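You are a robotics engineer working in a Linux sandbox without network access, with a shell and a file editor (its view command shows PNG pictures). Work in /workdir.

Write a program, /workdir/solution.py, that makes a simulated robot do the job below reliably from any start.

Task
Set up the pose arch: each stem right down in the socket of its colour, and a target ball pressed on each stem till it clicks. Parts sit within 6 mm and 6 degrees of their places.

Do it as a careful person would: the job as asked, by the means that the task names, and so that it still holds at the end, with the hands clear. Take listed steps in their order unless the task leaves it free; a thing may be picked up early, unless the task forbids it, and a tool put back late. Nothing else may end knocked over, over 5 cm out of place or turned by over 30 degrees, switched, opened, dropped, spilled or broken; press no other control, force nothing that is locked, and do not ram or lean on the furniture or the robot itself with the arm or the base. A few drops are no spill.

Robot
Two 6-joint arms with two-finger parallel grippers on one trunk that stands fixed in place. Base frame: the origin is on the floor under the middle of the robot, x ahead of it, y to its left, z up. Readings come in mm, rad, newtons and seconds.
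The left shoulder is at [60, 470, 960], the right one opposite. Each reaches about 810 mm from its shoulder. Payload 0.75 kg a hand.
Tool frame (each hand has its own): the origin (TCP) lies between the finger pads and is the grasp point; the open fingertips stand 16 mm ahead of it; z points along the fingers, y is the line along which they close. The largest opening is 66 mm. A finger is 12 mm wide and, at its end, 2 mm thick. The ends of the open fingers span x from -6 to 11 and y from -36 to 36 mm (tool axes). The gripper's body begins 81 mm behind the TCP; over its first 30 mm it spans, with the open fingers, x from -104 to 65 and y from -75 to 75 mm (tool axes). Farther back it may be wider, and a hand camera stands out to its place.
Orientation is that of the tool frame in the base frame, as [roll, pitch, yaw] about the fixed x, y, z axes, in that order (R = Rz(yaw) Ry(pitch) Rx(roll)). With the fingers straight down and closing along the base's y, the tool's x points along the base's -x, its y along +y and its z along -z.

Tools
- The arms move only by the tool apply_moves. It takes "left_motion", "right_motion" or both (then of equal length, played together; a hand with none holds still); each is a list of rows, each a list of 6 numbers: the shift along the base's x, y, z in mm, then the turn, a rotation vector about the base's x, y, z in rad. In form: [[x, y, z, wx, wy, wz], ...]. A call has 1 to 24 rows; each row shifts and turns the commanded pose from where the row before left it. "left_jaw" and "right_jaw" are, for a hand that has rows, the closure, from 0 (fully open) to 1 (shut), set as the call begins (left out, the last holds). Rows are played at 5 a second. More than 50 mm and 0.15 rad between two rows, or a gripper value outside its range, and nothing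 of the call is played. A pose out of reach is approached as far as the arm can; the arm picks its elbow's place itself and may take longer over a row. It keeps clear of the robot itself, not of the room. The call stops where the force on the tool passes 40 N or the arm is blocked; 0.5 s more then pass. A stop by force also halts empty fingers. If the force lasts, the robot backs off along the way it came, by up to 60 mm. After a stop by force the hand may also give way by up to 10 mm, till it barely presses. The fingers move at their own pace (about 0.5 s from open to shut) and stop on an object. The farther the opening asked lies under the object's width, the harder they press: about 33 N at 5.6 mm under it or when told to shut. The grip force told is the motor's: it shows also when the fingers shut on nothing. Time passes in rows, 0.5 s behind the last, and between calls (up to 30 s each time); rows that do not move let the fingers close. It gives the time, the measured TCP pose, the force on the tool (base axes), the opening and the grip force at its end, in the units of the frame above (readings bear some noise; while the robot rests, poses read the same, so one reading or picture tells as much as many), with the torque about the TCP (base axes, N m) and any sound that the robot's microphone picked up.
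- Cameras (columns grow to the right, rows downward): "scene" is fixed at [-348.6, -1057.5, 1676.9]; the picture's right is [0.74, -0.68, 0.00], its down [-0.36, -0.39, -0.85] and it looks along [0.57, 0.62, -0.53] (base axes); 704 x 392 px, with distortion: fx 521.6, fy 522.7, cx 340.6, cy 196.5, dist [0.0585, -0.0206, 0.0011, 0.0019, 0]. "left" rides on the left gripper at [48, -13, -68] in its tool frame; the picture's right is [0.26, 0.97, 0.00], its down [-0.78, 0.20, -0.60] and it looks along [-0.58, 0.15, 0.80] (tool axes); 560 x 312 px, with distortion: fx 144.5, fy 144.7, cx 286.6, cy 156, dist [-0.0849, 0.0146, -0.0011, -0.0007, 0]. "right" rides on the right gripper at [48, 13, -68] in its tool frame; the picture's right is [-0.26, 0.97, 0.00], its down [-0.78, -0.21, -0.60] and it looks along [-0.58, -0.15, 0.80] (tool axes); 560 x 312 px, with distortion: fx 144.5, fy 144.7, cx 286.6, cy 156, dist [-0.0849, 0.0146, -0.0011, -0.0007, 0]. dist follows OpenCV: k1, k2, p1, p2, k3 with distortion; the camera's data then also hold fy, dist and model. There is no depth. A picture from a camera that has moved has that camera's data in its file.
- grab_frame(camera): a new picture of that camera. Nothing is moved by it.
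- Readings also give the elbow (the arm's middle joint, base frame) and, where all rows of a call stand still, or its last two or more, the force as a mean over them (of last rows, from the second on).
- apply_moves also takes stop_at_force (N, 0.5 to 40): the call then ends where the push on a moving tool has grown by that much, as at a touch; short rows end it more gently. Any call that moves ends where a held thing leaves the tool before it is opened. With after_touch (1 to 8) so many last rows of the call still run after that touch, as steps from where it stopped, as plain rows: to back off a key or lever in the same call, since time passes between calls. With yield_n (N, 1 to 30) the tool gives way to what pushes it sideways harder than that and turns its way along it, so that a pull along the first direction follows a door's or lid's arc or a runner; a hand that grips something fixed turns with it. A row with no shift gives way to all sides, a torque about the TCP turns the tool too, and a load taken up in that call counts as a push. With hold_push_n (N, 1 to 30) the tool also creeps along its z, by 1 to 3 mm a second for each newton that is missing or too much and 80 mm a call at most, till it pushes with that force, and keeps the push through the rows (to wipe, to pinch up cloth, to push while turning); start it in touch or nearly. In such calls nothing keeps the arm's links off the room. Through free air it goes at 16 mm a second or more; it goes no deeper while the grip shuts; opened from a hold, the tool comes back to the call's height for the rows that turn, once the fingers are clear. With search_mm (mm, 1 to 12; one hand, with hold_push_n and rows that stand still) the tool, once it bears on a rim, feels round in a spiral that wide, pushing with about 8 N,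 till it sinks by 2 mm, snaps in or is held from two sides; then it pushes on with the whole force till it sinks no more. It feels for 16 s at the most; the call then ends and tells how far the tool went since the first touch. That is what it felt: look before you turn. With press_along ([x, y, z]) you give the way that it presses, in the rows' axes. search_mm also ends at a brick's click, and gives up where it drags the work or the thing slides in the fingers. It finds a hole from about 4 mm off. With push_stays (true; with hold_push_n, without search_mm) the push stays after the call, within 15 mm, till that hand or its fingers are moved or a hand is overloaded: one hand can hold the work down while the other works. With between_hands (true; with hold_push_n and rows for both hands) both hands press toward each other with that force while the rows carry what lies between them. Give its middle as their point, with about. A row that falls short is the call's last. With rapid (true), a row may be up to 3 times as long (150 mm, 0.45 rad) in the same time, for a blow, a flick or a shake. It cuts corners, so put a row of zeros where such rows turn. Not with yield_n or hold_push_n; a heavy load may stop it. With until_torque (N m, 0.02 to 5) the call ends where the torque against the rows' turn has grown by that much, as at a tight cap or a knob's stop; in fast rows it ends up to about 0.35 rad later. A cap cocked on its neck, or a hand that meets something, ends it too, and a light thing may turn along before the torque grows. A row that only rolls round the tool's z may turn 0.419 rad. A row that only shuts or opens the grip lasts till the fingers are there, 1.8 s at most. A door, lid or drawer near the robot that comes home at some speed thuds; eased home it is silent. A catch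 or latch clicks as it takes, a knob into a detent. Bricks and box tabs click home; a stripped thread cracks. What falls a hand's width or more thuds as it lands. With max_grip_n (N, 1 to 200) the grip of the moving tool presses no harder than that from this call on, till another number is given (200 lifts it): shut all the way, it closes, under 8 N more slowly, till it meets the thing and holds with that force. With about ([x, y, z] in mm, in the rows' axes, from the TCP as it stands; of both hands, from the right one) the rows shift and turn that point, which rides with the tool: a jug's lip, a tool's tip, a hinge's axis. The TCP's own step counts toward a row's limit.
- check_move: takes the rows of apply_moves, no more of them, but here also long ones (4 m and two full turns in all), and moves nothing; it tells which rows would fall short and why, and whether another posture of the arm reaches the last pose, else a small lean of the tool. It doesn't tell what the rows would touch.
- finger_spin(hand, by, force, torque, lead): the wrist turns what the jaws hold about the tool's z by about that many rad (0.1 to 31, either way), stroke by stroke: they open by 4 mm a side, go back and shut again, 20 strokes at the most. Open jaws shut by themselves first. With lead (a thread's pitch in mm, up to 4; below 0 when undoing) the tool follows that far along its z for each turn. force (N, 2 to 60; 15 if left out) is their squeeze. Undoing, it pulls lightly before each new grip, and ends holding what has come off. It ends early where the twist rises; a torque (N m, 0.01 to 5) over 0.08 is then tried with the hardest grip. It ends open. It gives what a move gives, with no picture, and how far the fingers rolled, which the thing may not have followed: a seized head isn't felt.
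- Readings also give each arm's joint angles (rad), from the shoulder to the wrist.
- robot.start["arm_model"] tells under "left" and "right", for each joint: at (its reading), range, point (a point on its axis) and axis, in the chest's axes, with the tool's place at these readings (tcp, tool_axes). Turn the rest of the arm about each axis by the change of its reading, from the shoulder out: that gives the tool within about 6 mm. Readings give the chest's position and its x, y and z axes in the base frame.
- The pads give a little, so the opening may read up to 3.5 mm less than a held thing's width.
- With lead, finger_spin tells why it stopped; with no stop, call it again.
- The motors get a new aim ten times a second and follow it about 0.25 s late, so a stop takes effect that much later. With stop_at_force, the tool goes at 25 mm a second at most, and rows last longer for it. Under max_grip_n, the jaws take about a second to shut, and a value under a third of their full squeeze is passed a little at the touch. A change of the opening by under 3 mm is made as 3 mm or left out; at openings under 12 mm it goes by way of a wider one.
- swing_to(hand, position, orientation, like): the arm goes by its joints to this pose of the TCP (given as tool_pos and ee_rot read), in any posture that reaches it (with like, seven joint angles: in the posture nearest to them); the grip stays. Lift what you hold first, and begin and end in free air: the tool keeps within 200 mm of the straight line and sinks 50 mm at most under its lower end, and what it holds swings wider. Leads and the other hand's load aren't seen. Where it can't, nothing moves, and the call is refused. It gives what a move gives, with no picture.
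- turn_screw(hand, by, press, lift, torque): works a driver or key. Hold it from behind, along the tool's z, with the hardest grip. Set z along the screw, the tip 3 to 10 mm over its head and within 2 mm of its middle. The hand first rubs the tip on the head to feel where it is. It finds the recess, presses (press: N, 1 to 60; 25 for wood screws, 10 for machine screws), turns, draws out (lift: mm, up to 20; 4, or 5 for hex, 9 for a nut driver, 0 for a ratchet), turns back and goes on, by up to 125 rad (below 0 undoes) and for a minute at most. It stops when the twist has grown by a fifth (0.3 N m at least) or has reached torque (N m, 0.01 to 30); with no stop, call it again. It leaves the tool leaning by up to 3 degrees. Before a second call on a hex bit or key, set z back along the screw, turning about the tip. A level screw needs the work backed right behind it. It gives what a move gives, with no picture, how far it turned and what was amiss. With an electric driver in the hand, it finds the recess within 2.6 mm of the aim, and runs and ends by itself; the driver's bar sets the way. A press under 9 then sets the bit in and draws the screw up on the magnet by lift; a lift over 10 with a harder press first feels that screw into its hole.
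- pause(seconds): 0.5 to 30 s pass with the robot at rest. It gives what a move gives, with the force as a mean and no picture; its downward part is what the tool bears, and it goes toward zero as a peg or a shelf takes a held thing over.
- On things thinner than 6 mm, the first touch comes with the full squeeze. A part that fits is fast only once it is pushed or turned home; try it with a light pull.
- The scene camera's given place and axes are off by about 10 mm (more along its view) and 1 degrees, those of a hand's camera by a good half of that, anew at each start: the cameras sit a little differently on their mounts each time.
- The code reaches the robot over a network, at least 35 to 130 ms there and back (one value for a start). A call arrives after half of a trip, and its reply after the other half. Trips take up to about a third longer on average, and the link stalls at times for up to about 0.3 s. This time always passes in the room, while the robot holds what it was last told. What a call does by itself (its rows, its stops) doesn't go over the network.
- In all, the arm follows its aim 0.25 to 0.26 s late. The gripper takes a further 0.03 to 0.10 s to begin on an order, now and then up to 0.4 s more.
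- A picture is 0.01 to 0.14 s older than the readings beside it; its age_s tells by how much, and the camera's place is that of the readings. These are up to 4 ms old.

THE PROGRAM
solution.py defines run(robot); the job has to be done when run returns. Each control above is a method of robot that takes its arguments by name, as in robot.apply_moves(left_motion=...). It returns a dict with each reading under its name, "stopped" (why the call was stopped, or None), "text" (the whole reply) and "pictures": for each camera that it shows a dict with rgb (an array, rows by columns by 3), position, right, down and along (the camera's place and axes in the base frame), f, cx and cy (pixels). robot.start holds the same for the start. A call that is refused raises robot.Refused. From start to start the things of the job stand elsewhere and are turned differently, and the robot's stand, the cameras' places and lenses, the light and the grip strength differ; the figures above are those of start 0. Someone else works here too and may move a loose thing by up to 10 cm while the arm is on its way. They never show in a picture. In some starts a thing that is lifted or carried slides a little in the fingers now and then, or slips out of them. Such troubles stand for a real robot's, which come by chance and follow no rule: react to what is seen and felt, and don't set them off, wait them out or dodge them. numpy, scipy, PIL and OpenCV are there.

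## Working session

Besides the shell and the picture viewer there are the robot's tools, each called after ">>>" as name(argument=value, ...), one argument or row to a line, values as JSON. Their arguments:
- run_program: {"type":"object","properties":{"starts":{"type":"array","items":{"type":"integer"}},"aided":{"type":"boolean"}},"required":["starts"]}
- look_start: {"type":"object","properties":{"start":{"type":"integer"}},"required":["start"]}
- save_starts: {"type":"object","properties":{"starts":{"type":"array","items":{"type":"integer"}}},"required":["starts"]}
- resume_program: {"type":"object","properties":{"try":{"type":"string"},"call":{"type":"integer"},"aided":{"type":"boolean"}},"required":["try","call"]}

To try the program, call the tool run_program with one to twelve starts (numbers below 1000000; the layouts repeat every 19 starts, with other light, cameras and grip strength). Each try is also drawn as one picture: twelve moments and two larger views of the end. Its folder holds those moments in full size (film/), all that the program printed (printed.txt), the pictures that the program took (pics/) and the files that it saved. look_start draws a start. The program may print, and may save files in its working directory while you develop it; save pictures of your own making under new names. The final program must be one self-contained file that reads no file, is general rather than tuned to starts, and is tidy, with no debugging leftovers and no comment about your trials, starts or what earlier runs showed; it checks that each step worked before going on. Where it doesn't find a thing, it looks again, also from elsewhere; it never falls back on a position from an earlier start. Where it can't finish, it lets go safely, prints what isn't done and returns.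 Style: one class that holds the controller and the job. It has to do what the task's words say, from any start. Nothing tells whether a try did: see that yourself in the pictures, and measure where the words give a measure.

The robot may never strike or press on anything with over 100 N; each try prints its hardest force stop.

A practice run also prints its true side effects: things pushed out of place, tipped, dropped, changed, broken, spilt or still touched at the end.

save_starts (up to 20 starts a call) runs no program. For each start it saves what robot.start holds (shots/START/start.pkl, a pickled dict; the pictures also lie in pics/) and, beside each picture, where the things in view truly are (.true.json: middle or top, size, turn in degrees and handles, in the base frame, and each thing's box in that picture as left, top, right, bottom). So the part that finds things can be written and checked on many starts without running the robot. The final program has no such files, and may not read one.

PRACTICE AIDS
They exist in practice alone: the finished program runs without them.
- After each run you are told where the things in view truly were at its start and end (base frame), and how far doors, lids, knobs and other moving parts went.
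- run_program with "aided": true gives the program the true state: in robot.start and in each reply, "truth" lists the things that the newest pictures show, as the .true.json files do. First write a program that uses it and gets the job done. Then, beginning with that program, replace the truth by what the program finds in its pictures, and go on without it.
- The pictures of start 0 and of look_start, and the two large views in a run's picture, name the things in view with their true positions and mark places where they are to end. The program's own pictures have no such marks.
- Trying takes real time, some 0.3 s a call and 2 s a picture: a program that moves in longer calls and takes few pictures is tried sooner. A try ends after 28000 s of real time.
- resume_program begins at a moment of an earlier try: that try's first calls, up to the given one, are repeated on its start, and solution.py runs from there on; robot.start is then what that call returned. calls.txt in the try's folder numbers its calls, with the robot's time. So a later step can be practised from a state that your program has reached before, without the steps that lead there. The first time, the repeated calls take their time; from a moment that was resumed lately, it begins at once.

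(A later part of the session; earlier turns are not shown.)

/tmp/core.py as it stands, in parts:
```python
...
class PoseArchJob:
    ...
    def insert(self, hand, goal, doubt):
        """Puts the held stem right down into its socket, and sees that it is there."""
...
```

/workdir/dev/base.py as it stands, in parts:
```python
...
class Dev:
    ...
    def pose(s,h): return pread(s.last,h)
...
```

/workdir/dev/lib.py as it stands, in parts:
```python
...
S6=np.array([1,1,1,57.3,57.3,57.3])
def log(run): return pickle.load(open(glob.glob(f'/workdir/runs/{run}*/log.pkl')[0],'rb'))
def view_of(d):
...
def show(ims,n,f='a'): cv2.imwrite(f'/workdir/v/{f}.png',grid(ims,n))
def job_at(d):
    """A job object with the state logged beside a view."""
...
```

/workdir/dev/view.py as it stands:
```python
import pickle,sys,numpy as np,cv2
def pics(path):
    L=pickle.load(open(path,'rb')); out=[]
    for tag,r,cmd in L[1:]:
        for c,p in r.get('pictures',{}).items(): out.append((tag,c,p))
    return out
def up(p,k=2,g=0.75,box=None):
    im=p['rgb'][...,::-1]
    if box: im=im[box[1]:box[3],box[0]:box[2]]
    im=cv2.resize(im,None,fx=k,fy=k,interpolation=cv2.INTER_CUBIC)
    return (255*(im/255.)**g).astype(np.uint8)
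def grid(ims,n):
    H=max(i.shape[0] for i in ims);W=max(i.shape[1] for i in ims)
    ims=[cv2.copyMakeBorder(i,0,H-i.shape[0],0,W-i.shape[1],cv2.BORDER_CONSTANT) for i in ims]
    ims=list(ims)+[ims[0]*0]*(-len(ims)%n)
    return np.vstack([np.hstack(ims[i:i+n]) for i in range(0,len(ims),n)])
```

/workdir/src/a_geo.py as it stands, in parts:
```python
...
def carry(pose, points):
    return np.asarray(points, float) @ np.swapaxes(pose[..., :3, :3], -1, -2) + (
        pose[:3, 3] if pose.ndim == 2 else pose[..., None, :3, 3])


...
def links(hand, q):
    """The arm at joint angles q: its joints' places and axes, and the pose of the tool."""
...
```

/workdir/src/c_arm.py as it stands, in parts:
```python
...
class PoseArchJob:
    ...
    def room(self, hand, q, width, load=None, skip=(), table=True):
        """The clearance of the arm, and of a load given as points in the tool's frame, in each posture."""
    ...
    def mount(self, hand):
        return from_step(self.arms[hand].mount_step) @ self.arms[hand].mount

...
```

>>> run_program(
  starts=[1,11],
  aided=true,
)

```text
start 1: the program ran to its end; ended at 1395 s after 1032 calls; force stops 0; side effects: none; picture: runs/021_start1/film.png
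truly, at the start (base frame, mm): red stem middle [370.0, 125.0, 788.0], turned -90.0 degrees; yellow stem middle [370.0, 260.0, 798.0], turned -90.0 degrees; green stem middle [370.0, 80.0, 808.0], turned -90.0 degrees; blue stem middle [370.0, 170.0, 798.0], turned -90.0 degrees; purple stem middle [370.0, 215.0, 788.0], turned -90.0 degrees; target ball middle [393.0, -146.0, 753.0], turned -114.0 degrees; target ball middle [418.0, -273.0, 753.0], turned 33.0 degrees; target ball middle [500.0, -433.0, 753.0], turned 110.0 degrees; target ball middle [436.0, -415.0, 753.0], turned -36.0 degrees; target ball middle [304.0, -364.0, 753.0], turned 152.0 degrees
truly, at the end (base frame, mm): red stem middle [510.0, 31.0, 799.0], turned -90.0 degrees; yellow stem middle [404.0, -6.0, 754.0], turned 76.0 degrees; green stem middle [510.0, -120.0, 868.0], turned -90.0 degrees; blue stem middle [492.0, -202.0, 842.0], turned 174.0 degrees; purple stem middle [511.0, -271.0, 799.0], turned -90.0 degrees; target ball middle [510.0, -120.0, 940.0], turned 171.0 degrees; target ball middle [463.0, -21.0, 763.0], turned 91.0 degrees; target ball middle [512.0, -303.0, 840.0], turned -177.0 degrees; target ball middle [471.0, -222.0, 897.0], turned 150.0 degrees; target ball middle [509.0, 63.0, 840.0], turned -168.0 degrees
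ue right ball 3 miss aim -0.04 -0.25 at -0.07 0.69 z 9.78 slope 0.15 955
   push 2.5 0 [-0.42  0.87 10.55] 4.6
   push 2.5 0 [-0.47  0.92  9.86] 3.7
   push 4.5 0 [1.27 2.45 9.64] 10.7
  PECK blue right ball 4 miss aim 0.95 -0.39 at 1.55 0.45 z 9.64 slope 0.15 960
   push 2.5 0 [-0.19  0.64  9.88] 5.4
   push 2.5 0 [0.49 1.64 9.87] 7.6
   push 4.5 0 [0.93 2.76 9.65] 9.4
  PECK blue right ball 5 miss aim -0.81 -0.39 at -1.06 1.30 z 9.65 slope 0.15 965
   push 2.5 0 [-0.12 -0.06  9.99] 6.4
   push 2.5 0 [0.39 1.16 9.75] 7.7
   push 4.5 0 [0.13 2.55 9.5 ] 9.8
  PECK blue right ball 6 miss aim -0.57 -0.42 at -0.79 0.78 z 9.50 slope 0.15 970
   push 2.5 0 [-0.46  0.65 10.04] 4.9
   push 2.5 0 [0.05 0.84 9.87] 7.5
   push 4.5 0 [0.22 2.2  9.54] 10.8
  PECK blue right ball 7 miss aim -0.07 -0.49 at 0.00 0.34 z 9.54 slope 0.15 977
  aim 23.0 26.0 [ 0.07 -2.57 -0.87 -0.21 -0.67 -0.29]
  grip 0.73 [ 0.23 -0.1  -0.36 -0.24 -0.32  0.42] 
  aim 65.0 101.0 [-1.14 -0.54  0.51 -0.82 -0.51  2.48]
  aim 81.0 149.0 [-1.13 -0.65  0.71 -0.24 -2.1  -0.52]
   push 2.5 0 [-0.23 -0.11 11.14] 5.7
   push 2.5 0 [0.69 0.37 9.76] 6.4
   push 2.5 0 [0.59 1.39 9.69] 8.7
   push 4.5 0 [0.47 2.61 9.39] 9.4
  PECK blue right ball 0 miss aim 0.00 0.00 at -0.37 1.46 z 9.39 slope 0.14 993
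   push 2.5 0 [ 0.7  -0.34 11.25] 4.1
   push 2.5 0 [0.23 0.87 9.73] 2.4
   push 2.5 0 [-0.1   2.02  9.47] 9.5
   push 4.5 0 [1.12 2.62 9.39] 7.8
  PECK blue right ball 1 miss aim 0.49 -0.08 at 0.90 1.90 z 9.39 slope 0.14 1001
   push 2.5 0 [ 0.44 -0.41 10.64] 3.8
   push 2.5 0 [0.37 0.56 9.69] 7.3
   push 2.5 0 [0.34 0.99 9.58] 9.0
   push 4.5 0 [0.76 2.39 9.43] 10.1
  PECK blue right ball 2 miss aim 0.21 -0.29 at 0.02 0.74 z 9.43 slope 0.14 1007
   push 2.5 0 [0.26 0.01 9.87] 6.0
   push 2.5 0 [0.07 0.86 9.65] 7.4
   push 4.5 0 [1.74 2.28 9.68] 8.9
  PECK blue right ball 3 miss aim 1.23 -0.19 at 1.30 0.66 z 9.68 slope 0.14 1014
   push 2.5 0 [-0.3   0.47 10.96] 5.2
   push 2.5 0 [0.17 0.26 8.37] 5.6
   push 2.5 0 [-0.06  0.64  6.71] 4.9
   push 2.5 0 [-0.01  0.16  5.62] 3.9
   push 2.5 0 [-0.19  0.43  3.23] 6.6
   push 3.231189982374758 0 [1.04 0.57 2.13] 5.9
   push 3.0 0 [1.09 1.34 1.86] 6.6
   push 3.0 4 [1.2  0.91 1.53] 9.6
   push 3.0 8 [0.94 0.88 1.23] 14.1
   #1026 text: heard: snap
   push 3.0 12 [0.65 0.06 0.32] 14.0
  PECK blue right ball 4 in aim -1.31 -0.30 at -1.44 -0.02 z 0.32 slope 0.14 1026
  crowned [39. 31. 19.] [41. 35. 29.] [ 0.19 -2.61  1.13 -0.79 -1.66 -0.93]
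The pose arch is set up.

start 11: the program ran to its end; ended at 1147 s after 866 calls; force stops 0; side effects: none; picture: runs/021_start11/film.png
truly, at the start (base frame, mm): red stem middle [420.0, 325.0, 788.0], turned -90.0 degrees; yellow stem middle [420.0, 460.0, 798.0], turned -90.0 degrees; green stem middle [420.0, 280.0, 808.0], turned -90.0 degrees; blue stem middle [420.0, 370.0, 798.0], turned -90.0 degrees; purple stem middle [420.0, 415.0, 788.0], turned -90.0 degrees; target ball middle [441.0, -14.0, 753.0], turned -171.0 degrees; target ball middle [339.0, -30.0, 753.0], turned -81.0 degrees; target ball middle [618.0, -209.0, 753.0], turned 131.0 degrees; target ball middle [345.0, -172.0, 753.0], turned 164.0 degrees; target ball middle [534.0, -261.0, 753.0], turned -89.0 degrees
truly, at the end (base frame, mm): red stem middle [561.0, 231.0, 799.0], turned 90.0 degrees; yellow stem middle [542.0, 162.0, 842.0], turned -90.0 degrees; green stem middle [560.0, 80.0, 868.0], turned -180.0 degrees; blue stem middle [542.0, -2.0, 842.0], turned -6.0 degrees; target ball middle [560.0, 80.0, 940.0], turned -171.0 degrees; target ball middle [521.0, -22.0, 897.0], turned -173.0 degrees; target ball middle [560.0, -103.0, 840.0], turned 178.0 degrees; target ball middle [521.0, 182.0, 897.0], turned -139.0 degrees; target ball middle [561.0, 263.0, 840.0], turned -177.0 degrees
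 8.85] 6.0
   push 4.5 0 [ 2.31 -0.46  8.95] 8.1
  PECK red left ball 0 miss aim 0.00 0.00 at -0.58 -1.03 z 8.95 slope 0.13 780
   push 2.5 0 [-0.19 -1.52 10.89] 3.1
   push 2.5 0 [ 0.34 -0.57  9.22] 5.8
   push 2.5 0 [ 0.83 -0.68  9.06] 5.1
   push 4.5 0 [ 1.77 -0.87  8.93] 8.1
  PECK red left ball 1 miss aim 0.25 0.04 at -0.47 -0.76 z 8.93 slope 0.13 788
   push 2.5 0 [ 0.43 -1.18  9.26] 5.8
   push 2.5 0 [ 1.09 -1.24  9.13] 6.9
   push 4.5 0 [ 2.27 -0.92  9.14] 7.5
  PECK red left ball 2 miss aim 0.74 0.11 at -0.15 -1.28 z 9.14 slope 0.13 796
   push 2.5 0 [ 0.78 -0.04 12.57] 4.9
   push 4.5 0 [ 0.03 -0.54  9.38] 5.5
   push 2.5 0 [ 0.46 -0.37  9.27] 6.0
   push 4.5 0 [1.63 0.05 9.2 ] 6.0
  PECK red left ball 3 miss aim 0.74 0.11 at 0.34 -0.32 z 9.20 slope 0.13 804
   push 2.5 0 [ 1.01 -0.88 10.75] 5.6
   push 2.5 0 [ 0.07 -0.69  9.33] 4.1
   push 2.5 0 [ 0.56 -0.93  9.27] 5.6
   push 4.5 0 [ 1.77 -1.08  8.76] 7.7
  PECK red left ball 4 miss aim -1.31 0.31 at -1.73 -0.70 z 8.76 slope 0.13 810
   push 2.5 0 [-0.36  0.33 12.14] 5.3
   push 4.5 0 [ 0.67 -1.45  9.48] 4.5
   push 2.5 0 [ 0.77 -1.7   9.3 ] 5.7
   push 4.5 0 [ 1.82 -1.79  9.  ] 8.3
  PECK red left ball 5 miss aim 1.24 0.19 at 0.73 -1.60 z 9.00 slope 0.13 817
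   push 2.5 0 [ 1.03 -0.52 12.6 ] 5.7
   push 4.5 0 [ 0.74 -1.11  9.86] 6.1
   push 2.5 0 [ 0.35 -1.62  9.53] 4.6
   push 4.5 0 [ 0.58 -1.49  9.51] 6.4
  PECK red left ball 6 miss aim 1.48 0.23 at 1.38 -1.43 z 9.51 slope 0.13 824
   push 2.5 0 [ 0.72 -0.63 12.74] 4.5
   push 4.5 0 [ 0.04  0.24 10.42] 6.4
   push 2.5 0 [ 0.5  -0.61  9.67] 5.6
   push 4.5 0 [ 1.62 -0.38  9.1 ] 7.2
  PECK red left ball 7 miss aim 1.20 0.44 at 0.80 -0.24 z 9.10 slope 0.13 835
  aim 16.0 21.0 [ 1.67  0.38  0.24 -0.39 -0.49  0.4 ]
  grip 0.80 [-0.22  0.07  0.17 -0.06  0.76 -0.26] 
  aim 68.0 94.0 [0.97 0.32 0.45 0.29 0.69 1.74]
  aim 98.0 127.0 [1.   0.32 0.46 0.01 0.9  1.23]
   push 2.5 0 [ 0.6   0.41 14.05] 5.4
   push 4.5 0 [ 0.66 -0.46 11.86] 4.8
   push 2.5 0 [ 0.68 -0.23 11.4 ] 3.8
   push 4.5 0 [0.72 0.35 7.84] 4.9
   push 2.5 0 [ 0.45 -0.14  6.35] 5.0
   push 2.5 0 [0.55 0.39 5.49] 4.8
   push 5.485089786276262 4 [-0.07 -2.06  1.42] 8.8
   push 3.0 4 [ 0.91 -1.86  1.29] 10.5
   push 3.0 8 [ 0.29 -1.93  0.41] 12.1
   #860 text: heard: snap
   push 3.0 12 [-0.31 -1.5  -0.3 ] 17.4
  PECK red left ball 0 in aim 0.00 -0.00 at -0.77 0.23 z -0.30 slope 0.09 860
  crowned [17. 32. 20.] [20. 34. 25.] [ 2.59  0.29  0.95 -0.05  0.87 -0.14]
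The pose arch is set up.
```

```bash
cd /workdir; grep -v "^   push" runs/021_start1/printed.txt | cut -c1-170 | sed -n 1,400p | grep -n -v "PECK.*miss" | tail -150 | head -120
```

```text
93:  change [-0.38 -1.12  0.98 -0.02  0.28  0.09]
94:  width 25.8 33.3
95:  grip 0.67 [-0.89 -0.38 -0.57  0.29  0.39 -1.25] 
96:  aim 20.0 28.0 [ 0.86 -1.89  1.24 -0.48  0.09 -0.89]
97:  grip 0.74 [-0.41 -0.08 -0.07  0.66  0.38 -1.33] 
98:  aim 77.0 108.0 [-1.16 -0.98  1.91 -0.71 -1.49 -1.26]
99:  aim 116.0 155.0 [-1.32 -1.09  1.99  0.05 -1.5  -1.83]
108:  aim 24.0 30.0 [ 1.82 -2.47  0.38  0.15 -0.28 -1.41]
109:  grip 0.76 [ 0.01 -0.01  0.01  0.13 -0.2   0.2 ] 
110:  aim 79.0 105.0 [-0.97 -1.09  2.06  0.   -1.13 -0.77]
111:  aim 116.0 158.0 [-0.99 -1.21  2.02  0.4  -1.02 -1.82]
120:lay ball right [-218.5   -41.06   26.62  -76.37  132.28   20.46] 484
121:  grip 0.77 [0.43 0.06 0.06 0.02 0.26 0.08] 
122:  examined [-214.64  -37.98   13.95] tilt 72.0 yaw -122.0 3 30.8
123:take ball right [   3.      0.      6.5    -0.   -105.01   -0.  ] [ 0.91  0.5   1.96  0.05  0.64 -0.22] 504
124:  lost ball [-214.64  -37.98   13.95]
125:things near the ball aren't where they were
126:  noticed [-214.3   -38.88   17.  ] 0.8947474360466003
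127:  examined [-214.71  -38.18   13.89] tilt 73.0 yaw -121.0 3 32.3
128:take ball right [   3.      0.      6.5    -0.   -105.01   -0.  ] [ 0.92  0.51  1.94  0.02  0.67 -0.2 ] 515
129:  lost ball [-214.71  -38.18   13.89]
130:things near the ball aren't where they were
131:  noticed [-214.3   -38.88   17.  ] 0.8561400771141052
132:  examined [-214.37  -38.3    13.35] tilt 74.0 yaw -121.0 3 32.2
133:take ball right [   3.      0.      6.5    -0.   -105.01   -0.  ] [ 0.92  0.51  1.94  0.03  0.67 -0.21] 526
134:  lost ball [-214.37  -38.3    13.35]
135:things near the ball aren't where they were
136:  noticed [-214.3   -38.88   17.  ] 0.873676598072052
137:  examined [-214.65  -38.39   14.41] tilt 73.0 yaw -121.0 3 31.5
138:take ball right [   3.      0.      6.5    -0.   -105.01   -0.  ] [ 0.92  0.51  1.95  0.03  0.66 -0.21] 537
139:  lost ball [-214.65  -38.39   14.41]
140:things near the ball aren't where they were
141:  noticed [-214.3   -38.88   17.  ] 0.872481644153595
142:  examined [-214.39  -38.27   13.72] tilt 74.0 yaw -122.0 3 33.6
143:take ball right [   3.      0.      6.5    -0.   -105.01   -0.  ] [ 0.92  0.51  1.94  0.03  0.68 -0.21] 548
144:  lost ball [-214.39  -38.27   13.72]
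145:things near the ball aren't where they were
146:  noticed [-214.3   -38.88   17.  ] 0.8802126049995422
147:  examined [-214.56  -38.25   14.19] tilt 75.0 yaw -121.0 3 32.7
148:take ball right [   3.      0.      6.5    -0.   -105.01   -0.  ] [ 0.92  0.52  1.93  0.02  0.7  -0.2 ] 559
149:  lost ball [-214.56  -38.25   14.19]
150:things near the ball aren't where they were
151:  noticed [-214.3   -38.88   17.  ] 0.8555938601493835
152:  examined [-214.54  -38.46   14.64] tilt 73.0 yaw -122.0 3 32.2
153:take ball right [   3.      0.      6.5    -0.   -105.01   -0.  ] [ 0.91  0.51  1.95  0.04  0.66 -0.22] 570
154:  lost ball [-214.54  -38.46   14.64]
155:things near the ball aren't where they were
156:  noticed [-214.3   -38.88   17.  ] 0.8949211239814758
157:  examined [-214.45  -38.16   13.93] tilt 74.0 yaw -121.0 3 31.9
158:take ball right [   3.      0.      6.5    -0.   -105.01   -0.  ] [ 0.92  0.51  1.94  0.02  0.67 -0.2 ] 581
159:  lost ball [-214.45  -38.16   13.93]
160:things near the ball aren't where they were
161:  noticed [-214.3   -38.88   17.  ] 0.8625137805938721
162:  examined [-214.49  -38.28   14.1 ] tilt 73.0 yaw -122.0 3 32.3
163:take ball right [   3.      0.      6.5    -0.   -105.01   -0.  ] [ 0.92  0.51  1.95  0.03  0.65 -0.21] 592
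164:  lost ball [-214.49  -38.28   14.1 ]
165:things near the ball aren't where they were
166:  noticed [-214.3   -38.88   17.  ] 0.8315720558166504
167:  examined [-214.68  -38.51   14.53] tilt 74.0 yaw -122.0 3 30.5
168:take ball right [   3.      0.      6.5    -0.   -105.01   -0.  ] [ 0.92  0.51  1.94  0.03  0.68 -0.21] 603
169:  lost ball [-214.68  -38.51   14.53]
170:things near the ball aren't where they were
171:  noticed [-214.3   -38.88   17.  ] 0.8661470413208008
172:  examined [-214.49  -38.14   14.22] tilt 74.0 yaw -122.0 3 32.8
173:take ball right [   3.      0.      6.5    -0.   -105.01   -0.  ] [ 0.91  0.51  1.94  0.03  0.68 -0.21] 614
174:  lost ball [-214.49  -38.14   14.22]
175:things near the ball aren't where they were
176:  noticed [-214.3   -38.88   17.  ] 0.8650043606758118
177:  examined [-214.7   -38.32   14.28] tilt 73.0 yaw -121.0 3 31.9
178:take ball right [   3.      0.      6.5    -0.   -105.01   -0.  ] [ 0.92  0.51  1.95  0.02  0.66 -0.21] 625
179:  lost ball [-214.7   -38.32   14.28]
180:things near the ball aren't where they were
181:  noticed [-214.3   -38.88   17.  ] 0.8955618739128113
182:  examined [-214.56  -38.24   14.05] tilt 74.0 yaw -121.0 3 32.9
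183:take ball right [   3.      0.      6.5    -0.   -105.01   -0.  ] [ 0.92  0.51  1.94  0.01  0.68 -0.2 ] 636
184:  lost ball [-214.56  -38.24   14.05]
185:things near the ball aren't where they were
186:  noticed [-214.3   -38.88   17.  ] 0.8738048672676086
187:  examined [-214.45  -38.37   13.69] tilt 74.0 yaw -122.0 2 20.7
188:take ball right [   3.      0.      6.5    -0.   -105.01   -0.  ] [ 0.91  0.52  1.93  0.04  0.69 -0.22] 647
189:  lost ball [-214.45  -38.37   13.69]
190:things near the ball aren't where they were
191:  noticed [-214.3   -38.88   17.  ] 0.8670665621757507
192:  examined [-214.41  -38.25   14.36] tilt 72.0 yaw -121.0 3 31.7
193:take ball right [   3.      0.      6.5    -0.   -105.01   -0.  ] [ 0.92  0.5   1.96  0.02  0.63 -0.21] 658
194:  lost ball [-214.41  -38.25   14.36]
195:things near the ball aren't where they were
196:  noticed [-214.3   -38.88   17.  ] 0.8468220233917236
197:  examined [-214.4   -38.19   13.75] tilt 74.0 yaw -121.0 3 32.2
198:take ball right [   3.      0.      6.5    -0.   -105.01   -0.  ] [ 0.92  0.51  1.94  0.01  0.68 -0.2 ] 669
199:  lost ball [-214.4   -38.19   13.75]
200:things near the ball aren't where they were
201:  noticed [-214.3   -38.88   17.  ] 0.8245951533317566
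202:  examined [-214.59  -38.11   13.69] tilt 75.0 yaw -121.0 3 31.9
203:take ball right [   3.      0.      6.5    -0.   -105.01   -0.  ] [ 0.92  0.52  1.93  0.02  0.7  -0.2 ] 680
204:  change [-0.63 -0.62  0.86  0.14 -1.14 -0.54]
205:  width 25.6 33.6
206:  grip 0.70 [-0.15 -0.28 -0.06 -0.01  0.06 -0.16] 
207:  aim 21.0 24.0 [-0.42  0.63 -0.09 -0.06 -0.57  0.85]
208:  grip 0.71 [ 0.21  0.02 -0.11 -0.08 -0.12  0.64] 
209:  aim 81.0 110.0 [-0.83  0.69  0.76 -0.38  0.14  0.33]
210:  aim 121.0 163.0 [-0.69  0.76  0.73 -0.4  -0.86  1.05]
216:   #741 text: heard: snap
217:  PECK yellow right ball 5 in aim -1.48 0.21 at -1.76 0.02 z 0.65 slope 0.11 741
218:  crowned [39. 29. 19.] [43. 33. 26.] [ 0.19 -0.25  1.07  0.35 -0.83  1.01]
219:take ball right [   3.      0.      6.5    -0.   -105.01   -0.  ] [ 0.08  0.69  1.59 -0.02  0.97  1.25] 744
220:  change [-0.11  1.29 -0.2  -0.18  0.34  0.68]
221:  width 25.8 32.6
222:  grip 0.65 [-0.56  0.29 -0.23 -0.32 -0.31  1.36] 
223:  aim 18.0 24.0 [ 1.41 -0.29  0.81  0.03 -0.16 -1.52]
224:  grip 0.73 [ 0.02 -0.11  0.21  0.11 -0.78 -0.67] 
225:  aim 67.0 117.0 [-0.44  0.11  2.34 -0.4  -0.93 -2.08]
226:  aim 111.0 171.0 [-0.38  0.13  2.3  -0.15 -0.99 -2.64]
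232:   #809 text: heard: snap
233:  PECK purple right ball 5 in aim -0.00 0.00 at -1.22 -1.23 z -0.82 slope 0.15 809
234:  crowned [16. 30. 18.] [20. 32. 25.] [ 3.59 -0.24  2.55  0.03  0.13 -0.79]
235:take ball right [  3.     0.     6.5    0.   -80.01   0.  ] [ 0.72  0.3   2.55 -1.23  0.47  2.27] 812
236:  change [-0.5   0.88  0.27  0.06 -0.9   0.37]
237:  width 25.8 33.2
238:  grip 0.70 [0.67 0.07 0.65 0.18 1.15 1.22] 
```

View /workdir/runs/021_start1/film.png

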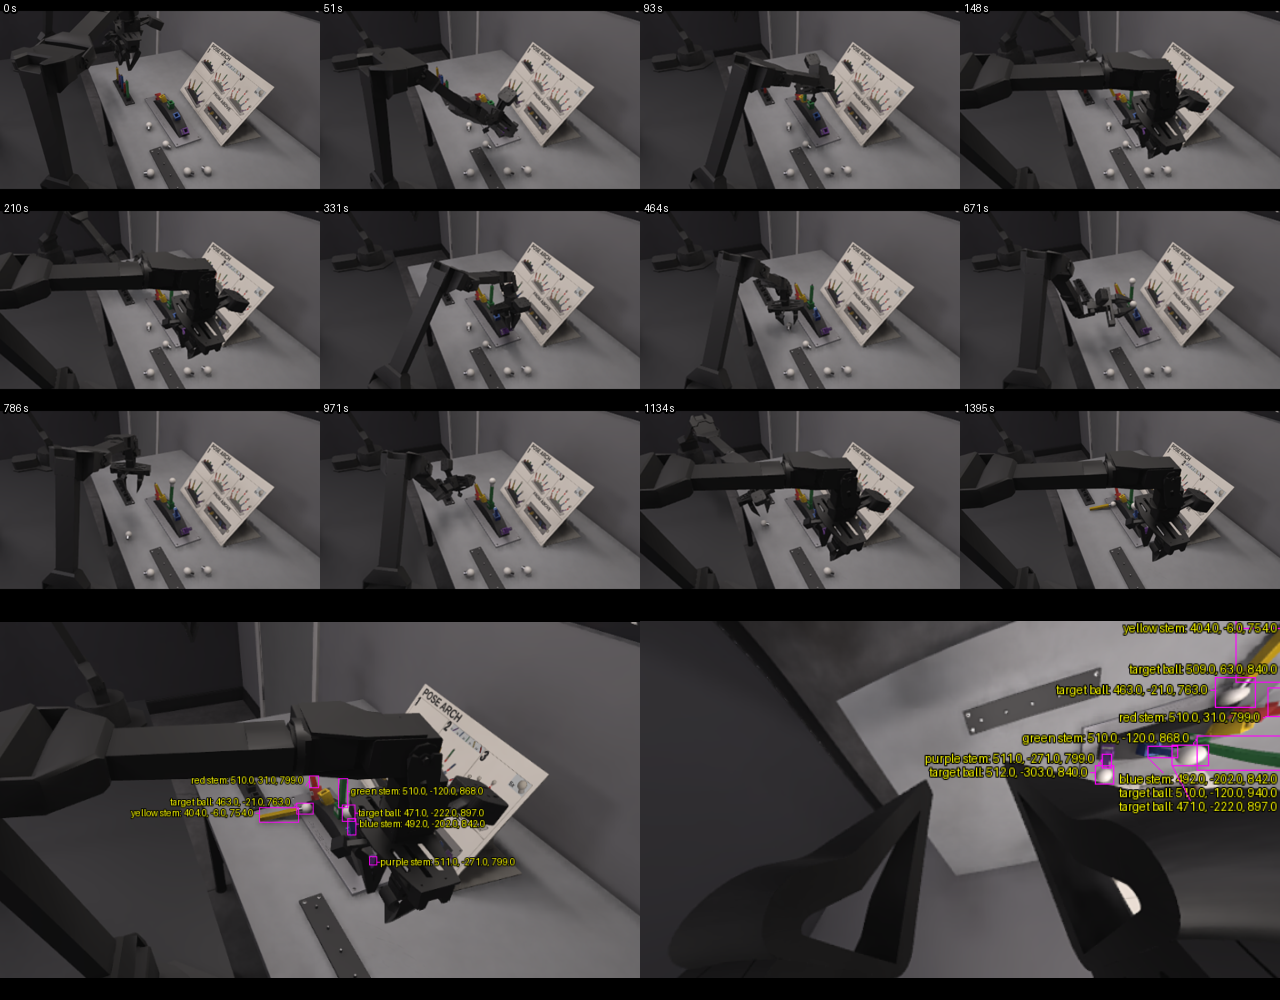

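```bash
cd /workdir; cat > /tmp/t4.py <<'E'
import sys; sys.path.insert(0,'/workdir/dev')
from lib import *
V,M=log('021_start1/')
for d in V:
    if d['call']>735:
        t=[x for x in d['truth'] if 'yellow' in x['name']] if isinstance(d['truth'],list) else d['truth']
        print(d['call'],d['hand'],d['by'][:2],d['load'],[ (x.get('middle')) for x in t])
E
sed -i "s#021_start1/#021_start1#" /tmp/t4.py; sed -i "s#glob.glob(f'/workdir/runs/{run}\*/log.pkl')\[0\]#sorted(glob.glob(f'/workdir/runs/{run}*/log.pkl'),key=len)[0]#" dev/lib.py; python /tmp/t4.py; grep -v "^   push" runs/021_start1/printed.txt | cut -c1-170 | grep -n -v "PECK.*miss" | tail -32
```

```text
744 right ['press', 'install'] None [None]
748 right ['take', 'fetch'] None [None]
753 right ['take', 'fetch'] ball [None]
757 right ['take_aim', 'press'] ball [None]
759 right ['take_aim', 'press'] ball [None]
761 right ['take_aim', 'press'] ball [None]
764 right ['take_aim', 'press'] ball [None]
812 right ['press', 'install'] None [None]
818 right ['take', 'fetch'] None [None]
824 right ['take', 'fetch'] ball [None]
827 right ['lay_down', 'install'] ball [None]
837 left ['look_at', 'circle'] None [None]
839 left ['look_at', 'circle'] None [None]
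841 left ['look_at', 'circle'] None [None]
847 right ['take', 'fetch'] None [None]
852 right ['take', 'fetch'] ball [None]
855 right ['take_aim', 'press'] ball [None]
857 right ['take_aim', 'press'] ball [None]
860 right ['take_aim', 'press'] ball [None]
900 right ['press', 'install'] None [None]
904 right ['take', 'fetch'] None [None]
917 right ['take', 'fetch'] ball [None]
921 right ['take_aim', 'press'] ball [None]
923 right ['take_aim', 'press'] ball [None]
925 right ['take_aim', 'press'] ball [None]
928 right ['take_aim', 'press'] ball [None]
981 right ['take_aim', 'press'] ball [None]
983 right ['take_aim', 'press'] ball [None]
985 right ['take_aim', 'press'] ball [None]
988 right ['take_aim', 'press'] ball [None]
1029 right ['press', 'install'] None [None]
237:  width 25.8 33.2
238:  grip 0.70 [0.67 0.07 0.65 0.18 1.15 1.22] 
239:lay ball right [-208.94   31.5    26.62 -161.15   43.18   43.18] 824
240:  grip 0.77 [-0.29 -0.13  0.2   0.1   0.41  0.67] 
241:  examined [-215.02   34.57   14.44] tilt 72.0 yaw -33.0 3 6.7
242:take ball right [  3.     0.     6.5   -0.   -92.01  -0.  ] [ 0.91  0.7   1.6   0.32  0.96 -1.94] 841
243:  change [-0.52 -0.48  0.8   0.03 -1.03 -0.86]
244:  width 25.6 32.7
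245:  grip 0.77 [ 0.31 -0.34 -0.11  0.03  0.04 -1.55] 
246:  aim 10.0 16.0 [ 2.47  1.02  0.76 -0.23 -0.12 -0.11]
247:  grip 0.75 [ 0.32  0.06 -0.03  0.12  0.75 -1.  ] 
248:  aim 31.0 57.0 [-1.66  0.59  2.18  0.81 -0.13  0.33]
249:  aim 58.0 92.0 [ 1.08  0.2   1.6  -0.16  0.87 -2.49]
252:   #897 text: heard: snap
253:  PECK red right ball 2 in aim -0.24 0.05 at 0.40 -0.83 z 0.11 slope -0.09 897
254:  crowned [29. 29. 16.] [31. 34. 28.] [ 2.06  0.99  2.41 -0.13 -0.19 -0.43]
255:take ball right [   3.      0.      6.5    -0.   -105.01   -0.  ] [ 0.2   0.55  1.87 -0.1   0.89 -2.31] 900
256:  change [-0.42 -1.35  0.82  0.57  1.29 -2.14]
257:  width 25.6 33.2
258:  grip 0.65 [ 0.91 -0.01  0.58 -0.31  0.18  1.25] 
259:  aim 21.0 25.0 [ 0.45 -1.23 -0.55 -0.06 -0.34 -0.03]
260:  grip 0.73 [-0.11 -0.2  -0.66 -0.14 -0.77  0.48] 
261:  aim 60.0 103.0 [-0.56 -0.09  0.88  0.68  0.89  0.93]
262:  aim 87.0 151.0 [-0.54 -0.14  0.86  1.05  0.24  2.65]
271:  aim 23.0 26.0 [ 0.07 -2.57 -0.87 -0.21 -0.67 -0.29]
272:  grip 0.73 [ 0.23 -0.1  -0.36 -0.24 -0.32  0.42] 
273:  aim 65.0 101.0 [-1.14 -0.54  0.51 -0.82 -0.51  2.48]
274:  aim 81.0 149.0 [-1.13 -0.65  0.71 -0.24 -2.1  -0.52]
279:   #1026 text: heard: snap
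280:  PECK blue right ball 4 in aim -1.31 -0.30 at -1.44 -0.02 z 0.32 slope 0.14 1026
281:  crowned [39. 31. 19.] [41. 35. 29.] [ 0.19 -2.61  1.13 -0.79 -1.66 -0.93]
282:The pose arch is set up.
```

```bash
cd /workdir; cat > /tmp/t4.py <<'E'
import sys; sys.path.insert(0,'/workdir/dev')
from lib import *
V,M=log('021_start1')
print(V[-1]['truth'][0])
for d in V:
    if d['call']>735:
        t=[x for x in d['truth'] if 'yellow' in x['name']]
        print(d['call'],d['hand'],d['by'][:2],d['load'],[ [v for k,v in x.items() if 'mid' in k or 'cent' in k] for x in t])
E
python /tmp/t4.py
```

```text
{'name': 'red stem', 'centre': [510.0, 31.0, 799.0], 'size': [12.0, 12.0, 84.0], 'yaw': -90.0, 'tilt': 38, 'foot_top_z': [762.0, 836.0]}
744 right ['press', 'install'] None [[[492.0, -38.0, 842.0]]]
748 right ['take', 'fetch'] None [[[492.0, -38.0, 842.0]]]
753 right ['take', 'fetch'] ball [[[492.0, -38.0, 842.0]]]
757 right ['take_aim', 'press'] ball [[[492.0, -38.0, 842.0]]]
759 right ['take_aim', 'press'] ball [[[492.0, -38.0, 842.0]]]
761 right ['take_aim', 'press'] ball [[[492.0, -38.0, 842.0]]]
764 right ['take_aim', 'press'] ball [[[492.0, -38.0, 842.0]]]
812 right ['press', 'install'] None [[[492.0, -38.0, 842.0]]]
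818 right ['take', 'fetch'] None [[[492.0, -38.0, 842.0]]]
824 right ['take', 'fetch'] ball [[[492.0, -38.0, 842.0]]]
827 right ['lay_down', 'install'] ball [[[492.0, -38.0, 842.0]]]
837 left ['look_at', 'circle'] None [[[492.0, -38.0, 842.0]]]
839 left ['look_at', 'circle'] None [[[492.0, -38.0, 842.0]]]
841 left ['look_at', 'circle'] None [[[492.0, -38.0, 842.0]]]
847 right ['take', 'fetch'] None [[[492.0, -38.0, 842.0]]]
852 right ['take', 'fetch'] ball [[[492.0, -38.0, 842.0]]]
855 right ['take_aim', 'press'] ball [[[492.0, -38.0, 842.0]]]
857 right ['take_aim', 'press'] ball [[[492.0, -38.0, 842.0]]]
860 right ['take_aim', 'press'] ball [[[492.0, -38.0, 842.0]]]
900 right ['press', 'install'] None [[[404.0, -6.0, 754.0]]]
904 right ['take', 'fetch'] None [[[404.0, -6.0, 754.0]]]
917 right ['take', 'fetch'] ball [[[404.0, -6.0, 754.0]]]
921 right ['take_aim', 'press'] ball [[[404.0, -6.0, 754.0]]]
923 right ['take_aim', 'press'] ball [[[404.0, -6.0, 754.0]]]
925 right ['take_aim', 'press'] ball [[[404.0, -6.0, 754.0]]]
928 right ['take_aim', 'press'] ball [[[404.0, -6.0, 754.0]]]
981 right ['take_aim', 'press'] ball [[[404.0, -6.0, 754.0]]]
983 right ['take_aim', 'press'] ball [[[404.0, -6.0, 754.0]]]
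985 right ['take_aim', 'press'] ball [[[404.0, -6.0, 754.0]]]
988 right ['take_aim', 'press'] ball [[[404.0, -6.0, 754.0]]]
1029 right ['press', 'install'] None [[[404.0, -6.0, 754.0]]]
```

```bash
cd /workdir; cat > /tmp/t5.py <<'E'
import sys; sys.path.insert(0,'/workdir/dev')
from lib import *
V,M=log('021_start1')
ims=[]
for d in V:
    if d['call'] in (855,857,860,900,904,917,504+4,509,519,520):
        print(d['call'],d['by'])
        ims.append(up(d['picture'],1,0.7))
show(ims,2)
for m in M:
    if 850<m[0]<905: print(m[0],m[1],m[3],m[5][:3],m[6],m[7])
E
python /tmp/t5.py; sed -n '/^take ball right \[  3.     0.     6.5   -0.   -92/,/crowned/p' runs/021_start1/printed.txt; sed -n 895,903p runs/021_start1/calls.txt | cut -c1-250
```

```text
509 ['look_at', 'sweep', 'find_balls']
520 ['look_at', 'sweep', 'find_balls']
855 ['take_aim', 'press', 'install']
857 ['take_aim', 'press', 'install']
860 ['take_aim', 'press', 'install']
900 ['press', 'install', 'crown_stem']
904 ['take', 'fetch', 'install']
917 ['take', 'fetch', 'install']
851 right [ 0.91  0.6   1.59  0.31  1.05 -1.92] [ 1.1 -0.2 -5.2] 25.6 move
854 right [ 1.2   1.04  0.99 -1.67  0.98  1.35] [-1.5 -3.3  1.9] 25.6 go
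856 right [ 1.15  1.22  0.72 -1.62  0.93  1.22] [ -6.3 -15.3   4.6] 25.6 take_aim
858 right [ 1.13  1.12  0.9  -1.71  0.91  1.38] [ 6.5 14.5 -5.4] 25.6 move
859 right [ 1.13  1.12  0.94 -1.75  0.91  1.43] [1.  4.  1.7] 25.6 move
861 right [ 1.12  1.12  0.94 -1.72  0.9   1.4 ] [-3.2 -4.6  1.6] 25.6 move
862 right [ 1.12  1.12  0.94 -1.72  0.9   1.4 ] [-2.9 -5.2  2.1] 25.6 move
863 right [ 1.12  1.12  0.94 -1.72  0.9   1.4 ] [-2.4 -5.4  2.5] 25.6 move
864 right [ 1.12  1.12  0.94 -1.72  0.9   1.4 ] [-3.6 -4.6  2.1] 25.6 move
865 right [ 1.12  1.12  0.94 -1.72  0.9   1.4 ] [-2.  -4.3  2.1] 25.6 move
866 right [ 1.12  1.12  0.94 -1.72  0.9   1.4 ] [-3.1 -5.1  0.9] 25.6 move
867 right [ 1.12  1.12  0.94 -1.72  0.9   1.4 ] [-3.5 -4.2  1.7] 25.6 move
868 right [ 1.12  1.12  0.94 -1.72  0.9   1.4 ] [-1.9 -3.9  1.3] 25.6 move
869 right [ 1.12  1.12  0.94 -1.72  0.9   1.4 ] [-2.8 -3.6  0.4] 25.6 move
870 right [ 1.12  1.12  0.95 -1.74  0.9   1.41] [-2.1 -3.6  3.3] 25.6 push
871 right [ 1.12  1.12  0.95 -1.75  0.9   1.41] [-0.4 -0.6  3. ] 25.6 push
872 right [ 1.12  1.11  0.96 -1.75  0.9   1.42] [1.6 4.3 1.8] 25.6 push
873 right [ 1.13  1.11  0.96 -1.72  0.91  1.4 ] [ 0.8  0.5 -1. ] 25.6 move
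874 right [ 1.12  1.12  0.93 -1.72  0.9   1.39] [ -6.1 -11.6   3.5] 25.6 move
875 right [ 1.12  1.13  0.92 -1.72  0.9   1.39] [ -5.3 -12.5   3.5] 25.6 move
876 right [ 1.12  1.13  0.92 -1.72  0.9   1.39] [ -6.7 -12.6   4.6] 25.6 move
877 right [ 1.12  1.13  0.92 -1.72  0.9   1.39] [ -5.6 -11.2   4.2] 25.6 move
878 right [ 1.12  1.13  0.92 -1.72  0.9   1.39] [ -5.6 -11.3   3.3] 25.6 move
879 right [ 1.12  1.14  0.91 -1.72  0.9   1.39] [ -5.3 -13.3   4.6] 25.6 move
880 right [ 1.12  1.14  0.91 -1.72  0.9   1.39] [ -5.9 -12.9   3.4] 25.6 move
881 right [ 1.12  1.14  0.91 -1.72  0.9   1.39] [ -5.8 -12.6   4. ] 25.6 move
882 right [ 1.12  1.14  0.91 -1.73  0.9   1.39] [-5.  -8.8  4.2] 25.6 move
883 right [ 1.12  1.12  0.94 -1.75  0.9   1.4 ] [3.4 4.5 2. ] 25.6 push
884 right [ 1.12  1.14  0.93 -1.75  0.9   1.42] [-5.1 -9.3  5.3] 25.6 push
885 right [ 1.12  1.13  0.95 -1.77  0.9   1.42] [ 4.8 10.3  6.7] 25.6 push
886 right [ 1.12  1.13  0.93 -1.72  0.91  1.41] [ -5.4 -13.3   4.1] 25.6 move
887 right [ 1.11  1.14  0.91 -1.72  0.9   1.39] [ -6.2 -12.    4.1] 25.6 move
888 right [ 1.11  1.14  0.91 -1.72  0.9   1.39] [ -6.  -12.4   4.8] 25.6 move
889 right [ 1.11  1.15  0.89 -1.72  0.9   1.38] [ -6.2 -12.8   4.1] 25.6 move
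890 right [ 1.11  1.12  0.94 -1.72  0.9   1.39] [ 6.7 14.3 -6.9] 25.6 move
891 right [ 1.11  1.14  0.91 -1.73  0.9   1.39] [ -5.9 -10.9   3.4] 25.6 move
892 right [ 1.11  1.14  0.95 -1.75  0.9   1.41] [1.7 3.1 5. ] 25.6 push
893 right [ 1.11  1.11  0.99 -1.77  0.9   1.46] [ 7.7 15.4 -6. ] 25.6 push
894 right [ 1.11  1.13  0.96 -1.77  0.9   1.46] [-6.5 -7.1  8.5] 25.6 push
895 right [ 1.11  1.14  0.94 -1.77  0.9   1.45] [-4.1 -0.8  8.8] 25.6 push
896 right [ 1.1   1.1   1.   -1.76  0.89  1.45] [ 4.8 20.7  3.1] 25.6 push
897 right [ 1.1   1.13  0.96 -1.78  0.9   1.47] [-7.1  3.8 16.3] 25.6 push
898 right [ 1.1   1.13  0.98 -1.77  0.9   1.47] [ 2.6  5.8 -5.7] 41.8 release
899 right [ 1.17  1.    1.2  -1.8   0.97  1.57] [ 5.6 10.4 -5.2] 41.8 move
901 right [ 1.17  1.    1.2  -1.8   0.97  1.58] [ 0.8  1.2 -0.3] 41.8 take
903 right [ 0.2   0.48  1.83 -0.09  1.02 -2.33] [0.5 0.7 3.2] 41.8 go
take ball right [  3.     0.     6.5   -0.   -92.01  -0.  ] [ 0.91  0.7   1.6   0.32  0.96 -1.94] 841
  change [-0.52 -0.48  0.8   0.03 -1.03 -0.86]
  width 25.6 32.7
  grip 0.77 [ 0.31 -0.34 -0.11  0.03  0.04 -1.55] 
  aim 10.0 16.0 [ 2.47  1.02  0.76 -0.23 -0.12 -0.11]
  grip 0.75 [ 0.32  0.06 -0.03  0.12  0.75 -1.  ] 
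  aim 31.0 57.0 [-1.66  0.59  2.18  0.81 -0.13  0.33]
  aim 58.0 92.0 [ 1.08  0.2   1.6  -0.16  0.87 -2.49]
   push 2.5 0 [-4.53 -0.48 10.2 ] 0.4
   push 2.5 0 [-4.87 -0.34 10.13] 2.0
   push 4.5 0 [-5.85 -0.17 10.43] 4.1
  PECK red right ball 0 miss aim 0.00 0.00 at 4.70 -1.31 z 10.43 slope -0.09 872
   push 2.5 0 [-3.72  0.01  9.78] 4.4
   push 2.5 0 [-2.09  1.25  9.91] -1.5
   push 4.5 0 [-5.67  2.29  9.22] 11.7
  PECK red right ball 1 miss aim 0.00 0.00 at 2.30 0.80 z 9.22 slope -0.09 885
   push 2.5 0 [-1.93  2.06  1.8 ] 5.9
   push 3.0 0 [-4.88 -2.69  2.16] 4.7
   push 3.0 4 [-0.25 -1.26  2.02] 2.3
   push 3.0 8 [ 1.23 -1.22  1.76] 6.4
   push 3.0 12 [-2.31 -5.18  1.12] 15.1
   #897 text: heard: snap
   push 3.0 16 [ 2.51 -3.02  0.11] 15.1
  PECK red right ball 2 in aim -0.24 0.05 at 0.40 -0.83 z 0.11 slope -0.09 897
  crowned [29. 29. 16.] [31. 34. 28.] [ 2.06  0.99  2.41 -0.13 -0.19 -0.43]
895 1214.4 s apply_moves
896 1215.6 s apply_moves
897 1217.3 s apply_moves
898 1218.9 s apply_moves
899 1220.6 s apply_moves
900 1220.7 s grab_frame
901 1222.2 s apply_moves
902 1228.2 s apply_moves
903 1233.0 s apply_moves
```

View /workdir/v/a.png

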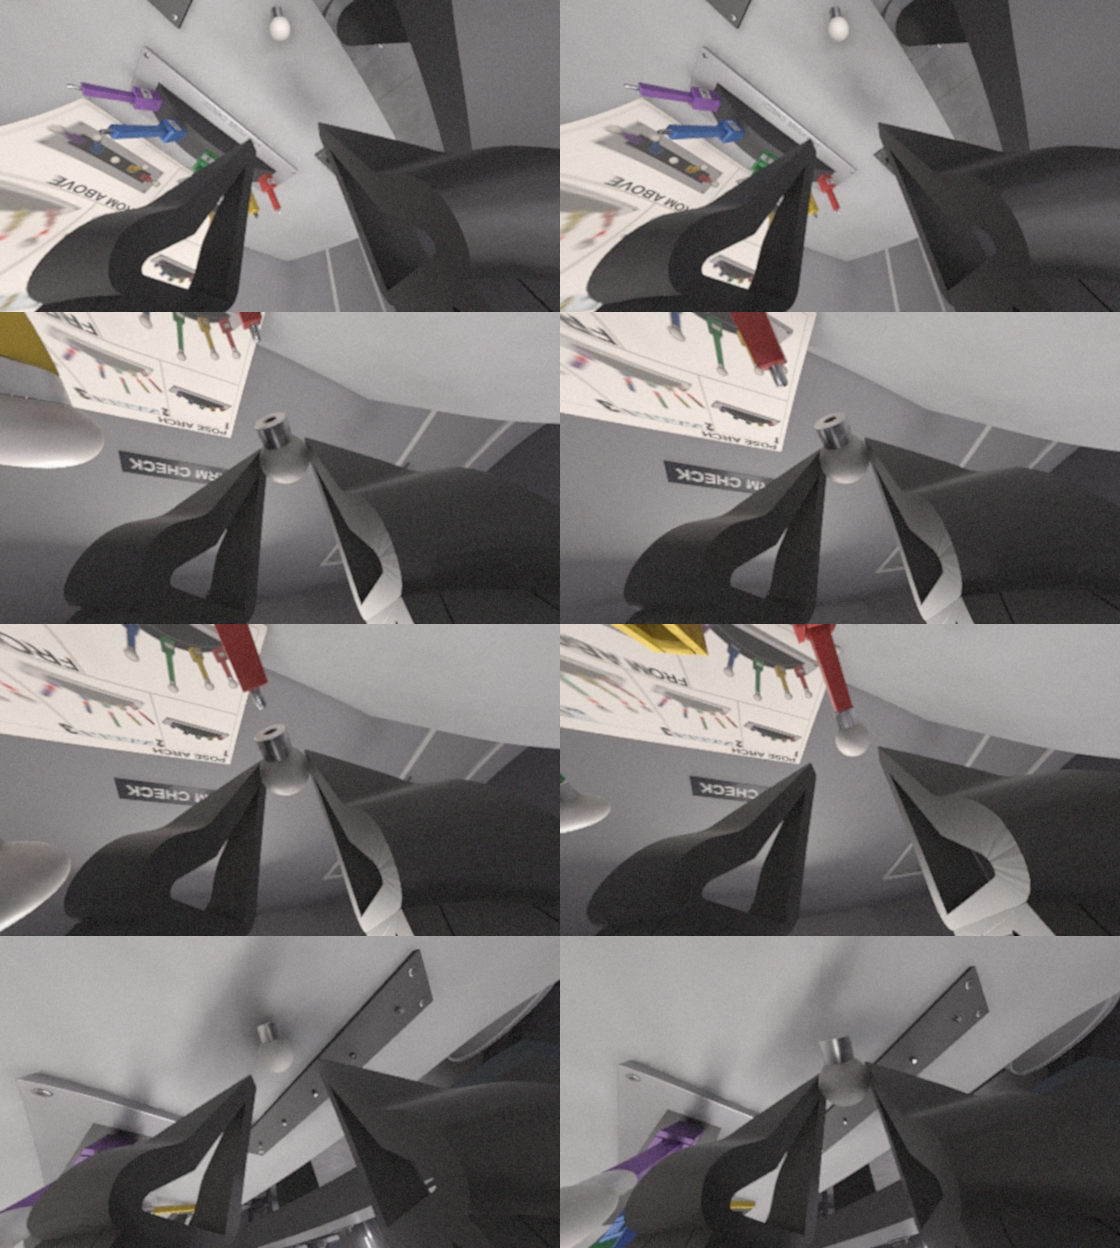

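```bash
cd /workdir; cat > /tmp/t6.py <<'E'
import sys; sys.path.insert(0,'/workdir/dev')
from lib import *
V,M=log('021_start1')
d=[d for d in V if d['call']==855][0]
J=job_at(d)
yb=min([b for b in J.balls if b.state=='fitted'],key=lambda b: norm(b.pose[:3,3]-(471,-18,897)))
print(yb.pose[:3,3], J.arch.pose[:3,3], J.mount('right')[:3,3])
for m in M:
    if 850<m[0]<905:
        T=J.links('right',m[3]).tool
        print(m[0],carry(inv(T),yb.pose[:3,3]),carry(inv(T),J.stems['yellow'].pose[:3,3]),J.room('right',m[3][None],m[6],skip=[J.stems['red']]),m[7])
E
python /tmp/t6.py
```

```text
[474.91 -19.48 905.27] [ 510.44 -121.92  741.97] [ 45.96  12.38 -63.41]
851 [  84.94 -146.19 -132.39] [ 163.57 -137.1   -41.9 ] [40.72] move
854 [ 49.53 -91.68  -8.75] [158.08 -70.34  38.33] [45.5] go
856 [  34.78 -107.91  -50.43] [142.6  -84.45  -2.69] [22.91] take_aim
858 [ 30.12 -90.01 -48.23] [139.59 -71.04  -2.29] [14.37] move
859 [ 20.33 -90.71 -49.  ] [130.11 -71.99  -3.7 ] [13.76] move
861 [ 16.01 -87.75 -53.23] [124.32 -67.9   -4.97] [8.59] move
862 [ 15.86 -87.72 -53.54] [124.17 -67.96  -5.22] [8.31] move
863 [ 15.78 -87.77 -53.56] [124.09 -68.02  -5.24] [8.32] move
864 [ 15.91 -87.83 -53.49] [124.14 -67.94  -5.06] [8.4] move
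865 [ 15.78 -87.78 -53.58] [124.   -67.88  -5.15] [8.3] move
866 [ 15.78 -87.78 -53.58] [124.   -67.88  -5.15] [8.3] move
867 [ 15.7  -87.81 -53.7 ] [123.93 -67.91  -5.27] [8.21] move
868 [ 15.67 -87.97 -53.65] [123.9  -68.07  -5.21] [8.33] move
869 [ 15.6  -88.   -53.76] [123.82 -68.1   -5.33] [8.24] move
870 [ 14.52 -88.62 -53.02] [122.93 -67.63  -5.47] [9.26] push
871 [ 14.31 -88.71 -52.78] [122.89 -67.61  -5.66] [9.54] push
872 [ 14.31 -88.84 -51.94] [123.05 -67.93  -5.1 ] [10.35] push
873 [ 13.99 -92.1  -46.84] [121.85 -71.43   2.08] [16.36] move
874 [ 18.38 -86.87 -53.49] [126.77 -67.09  -5.37] [7.97] move
875 [ 16.12 -88.91 -54.62] [124.43 -69.01  -6.39] [7.85] move
876 [ 14.86 -89.94 -54.8 ] [123.1  -69.86  -6.47] [8.27] move
877 [ 14.85 -89.85 -54.98] [123.12 -69.87  -6.69] [8.07] move
878 [ 14.89 -89.77 -55.25] [123.2  -69.88  -7.01] [7.8] move
879 [ 14.6  -90.23 -55.51] [122.92 -70.25  -7.32] [7.84] move
880 [ 15.04 -90.37 -55.52] [123.43 -70.5   -7.45] [7.86] move
881 [ 15.5  -90.15 -55.85] [123.89 -70.38  -7.74] [7.42] move
882 [ 16.14 -90.26 -55.85] [124.84 -69.99  -8.67] [7.45] move
883 [ 14.63 -88.99 -53.89] [123.02 -67.11  -6.7 ] [8.64] push
884 [ 12.5  -90.71 -55.21] [121.56 -70.99  -8.61] [8.61] push
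885 [ 13.57 -91.29 -51.99] [122.46 -68.94  -6.21] [11.5] push
886 [ 12.99 -92.71 -51.08] [121.37 -72.91  -2.94] [13.06] move
887 [ 14.02 -90.17 -56.53] [122.48 -70.26  -8.64] [7.] move
888 [ 14.28 -90.1  -56.9 ] [122.79 -70.18  -9.12] [6.62] move
889 [ 15.21 -90.56 -57.09] [123.69 -70.17  -9.46] [6.62] move
890 [ 16.14 -85.79 -53.52] [123.99 -63.99  -5.06] [7.56] move
891 [ 15.77 -89.08 -56.19] [124.32 -68.51  -8.77] [6.58] move
892 [  7.86 -90.87 -55.8 ] [115.75 -67.83  -8.01] [8.79] push
893 [  5.86 -86.   -53.23] [114.45 -65.99  -5.67] [8.43] push
894 [  4.44 -87.71 -57.47] [113.55 -68.52 -10.77] [5.11] push
895 [  4.4  -88.23 -58.28] [113.44 -68.49 -11.65] [4.65] push
896 [  5.3  -83.27 -56.03] [113.61 -63.5   -7.72] [4.83] push
897 [  2.47 -86.23 -59.76] [111.63 -67.   -13.2 ] [2.15] push
898 [ -7.09 -88.46 -58.59] [100.93 -67.89  -9.97] [5.09] release
899 [  3.16 -83.62 -11.29] [111.87 -63.9   36.1 ] [20.98] move
901 [  2.98 -83.19 -11.  ] [111.83 -63.8   36.22] [21.05] take
903 [-205.08 -320.36 -144.52] [-146.41 -329.8   -40.01] [18.61] go
```

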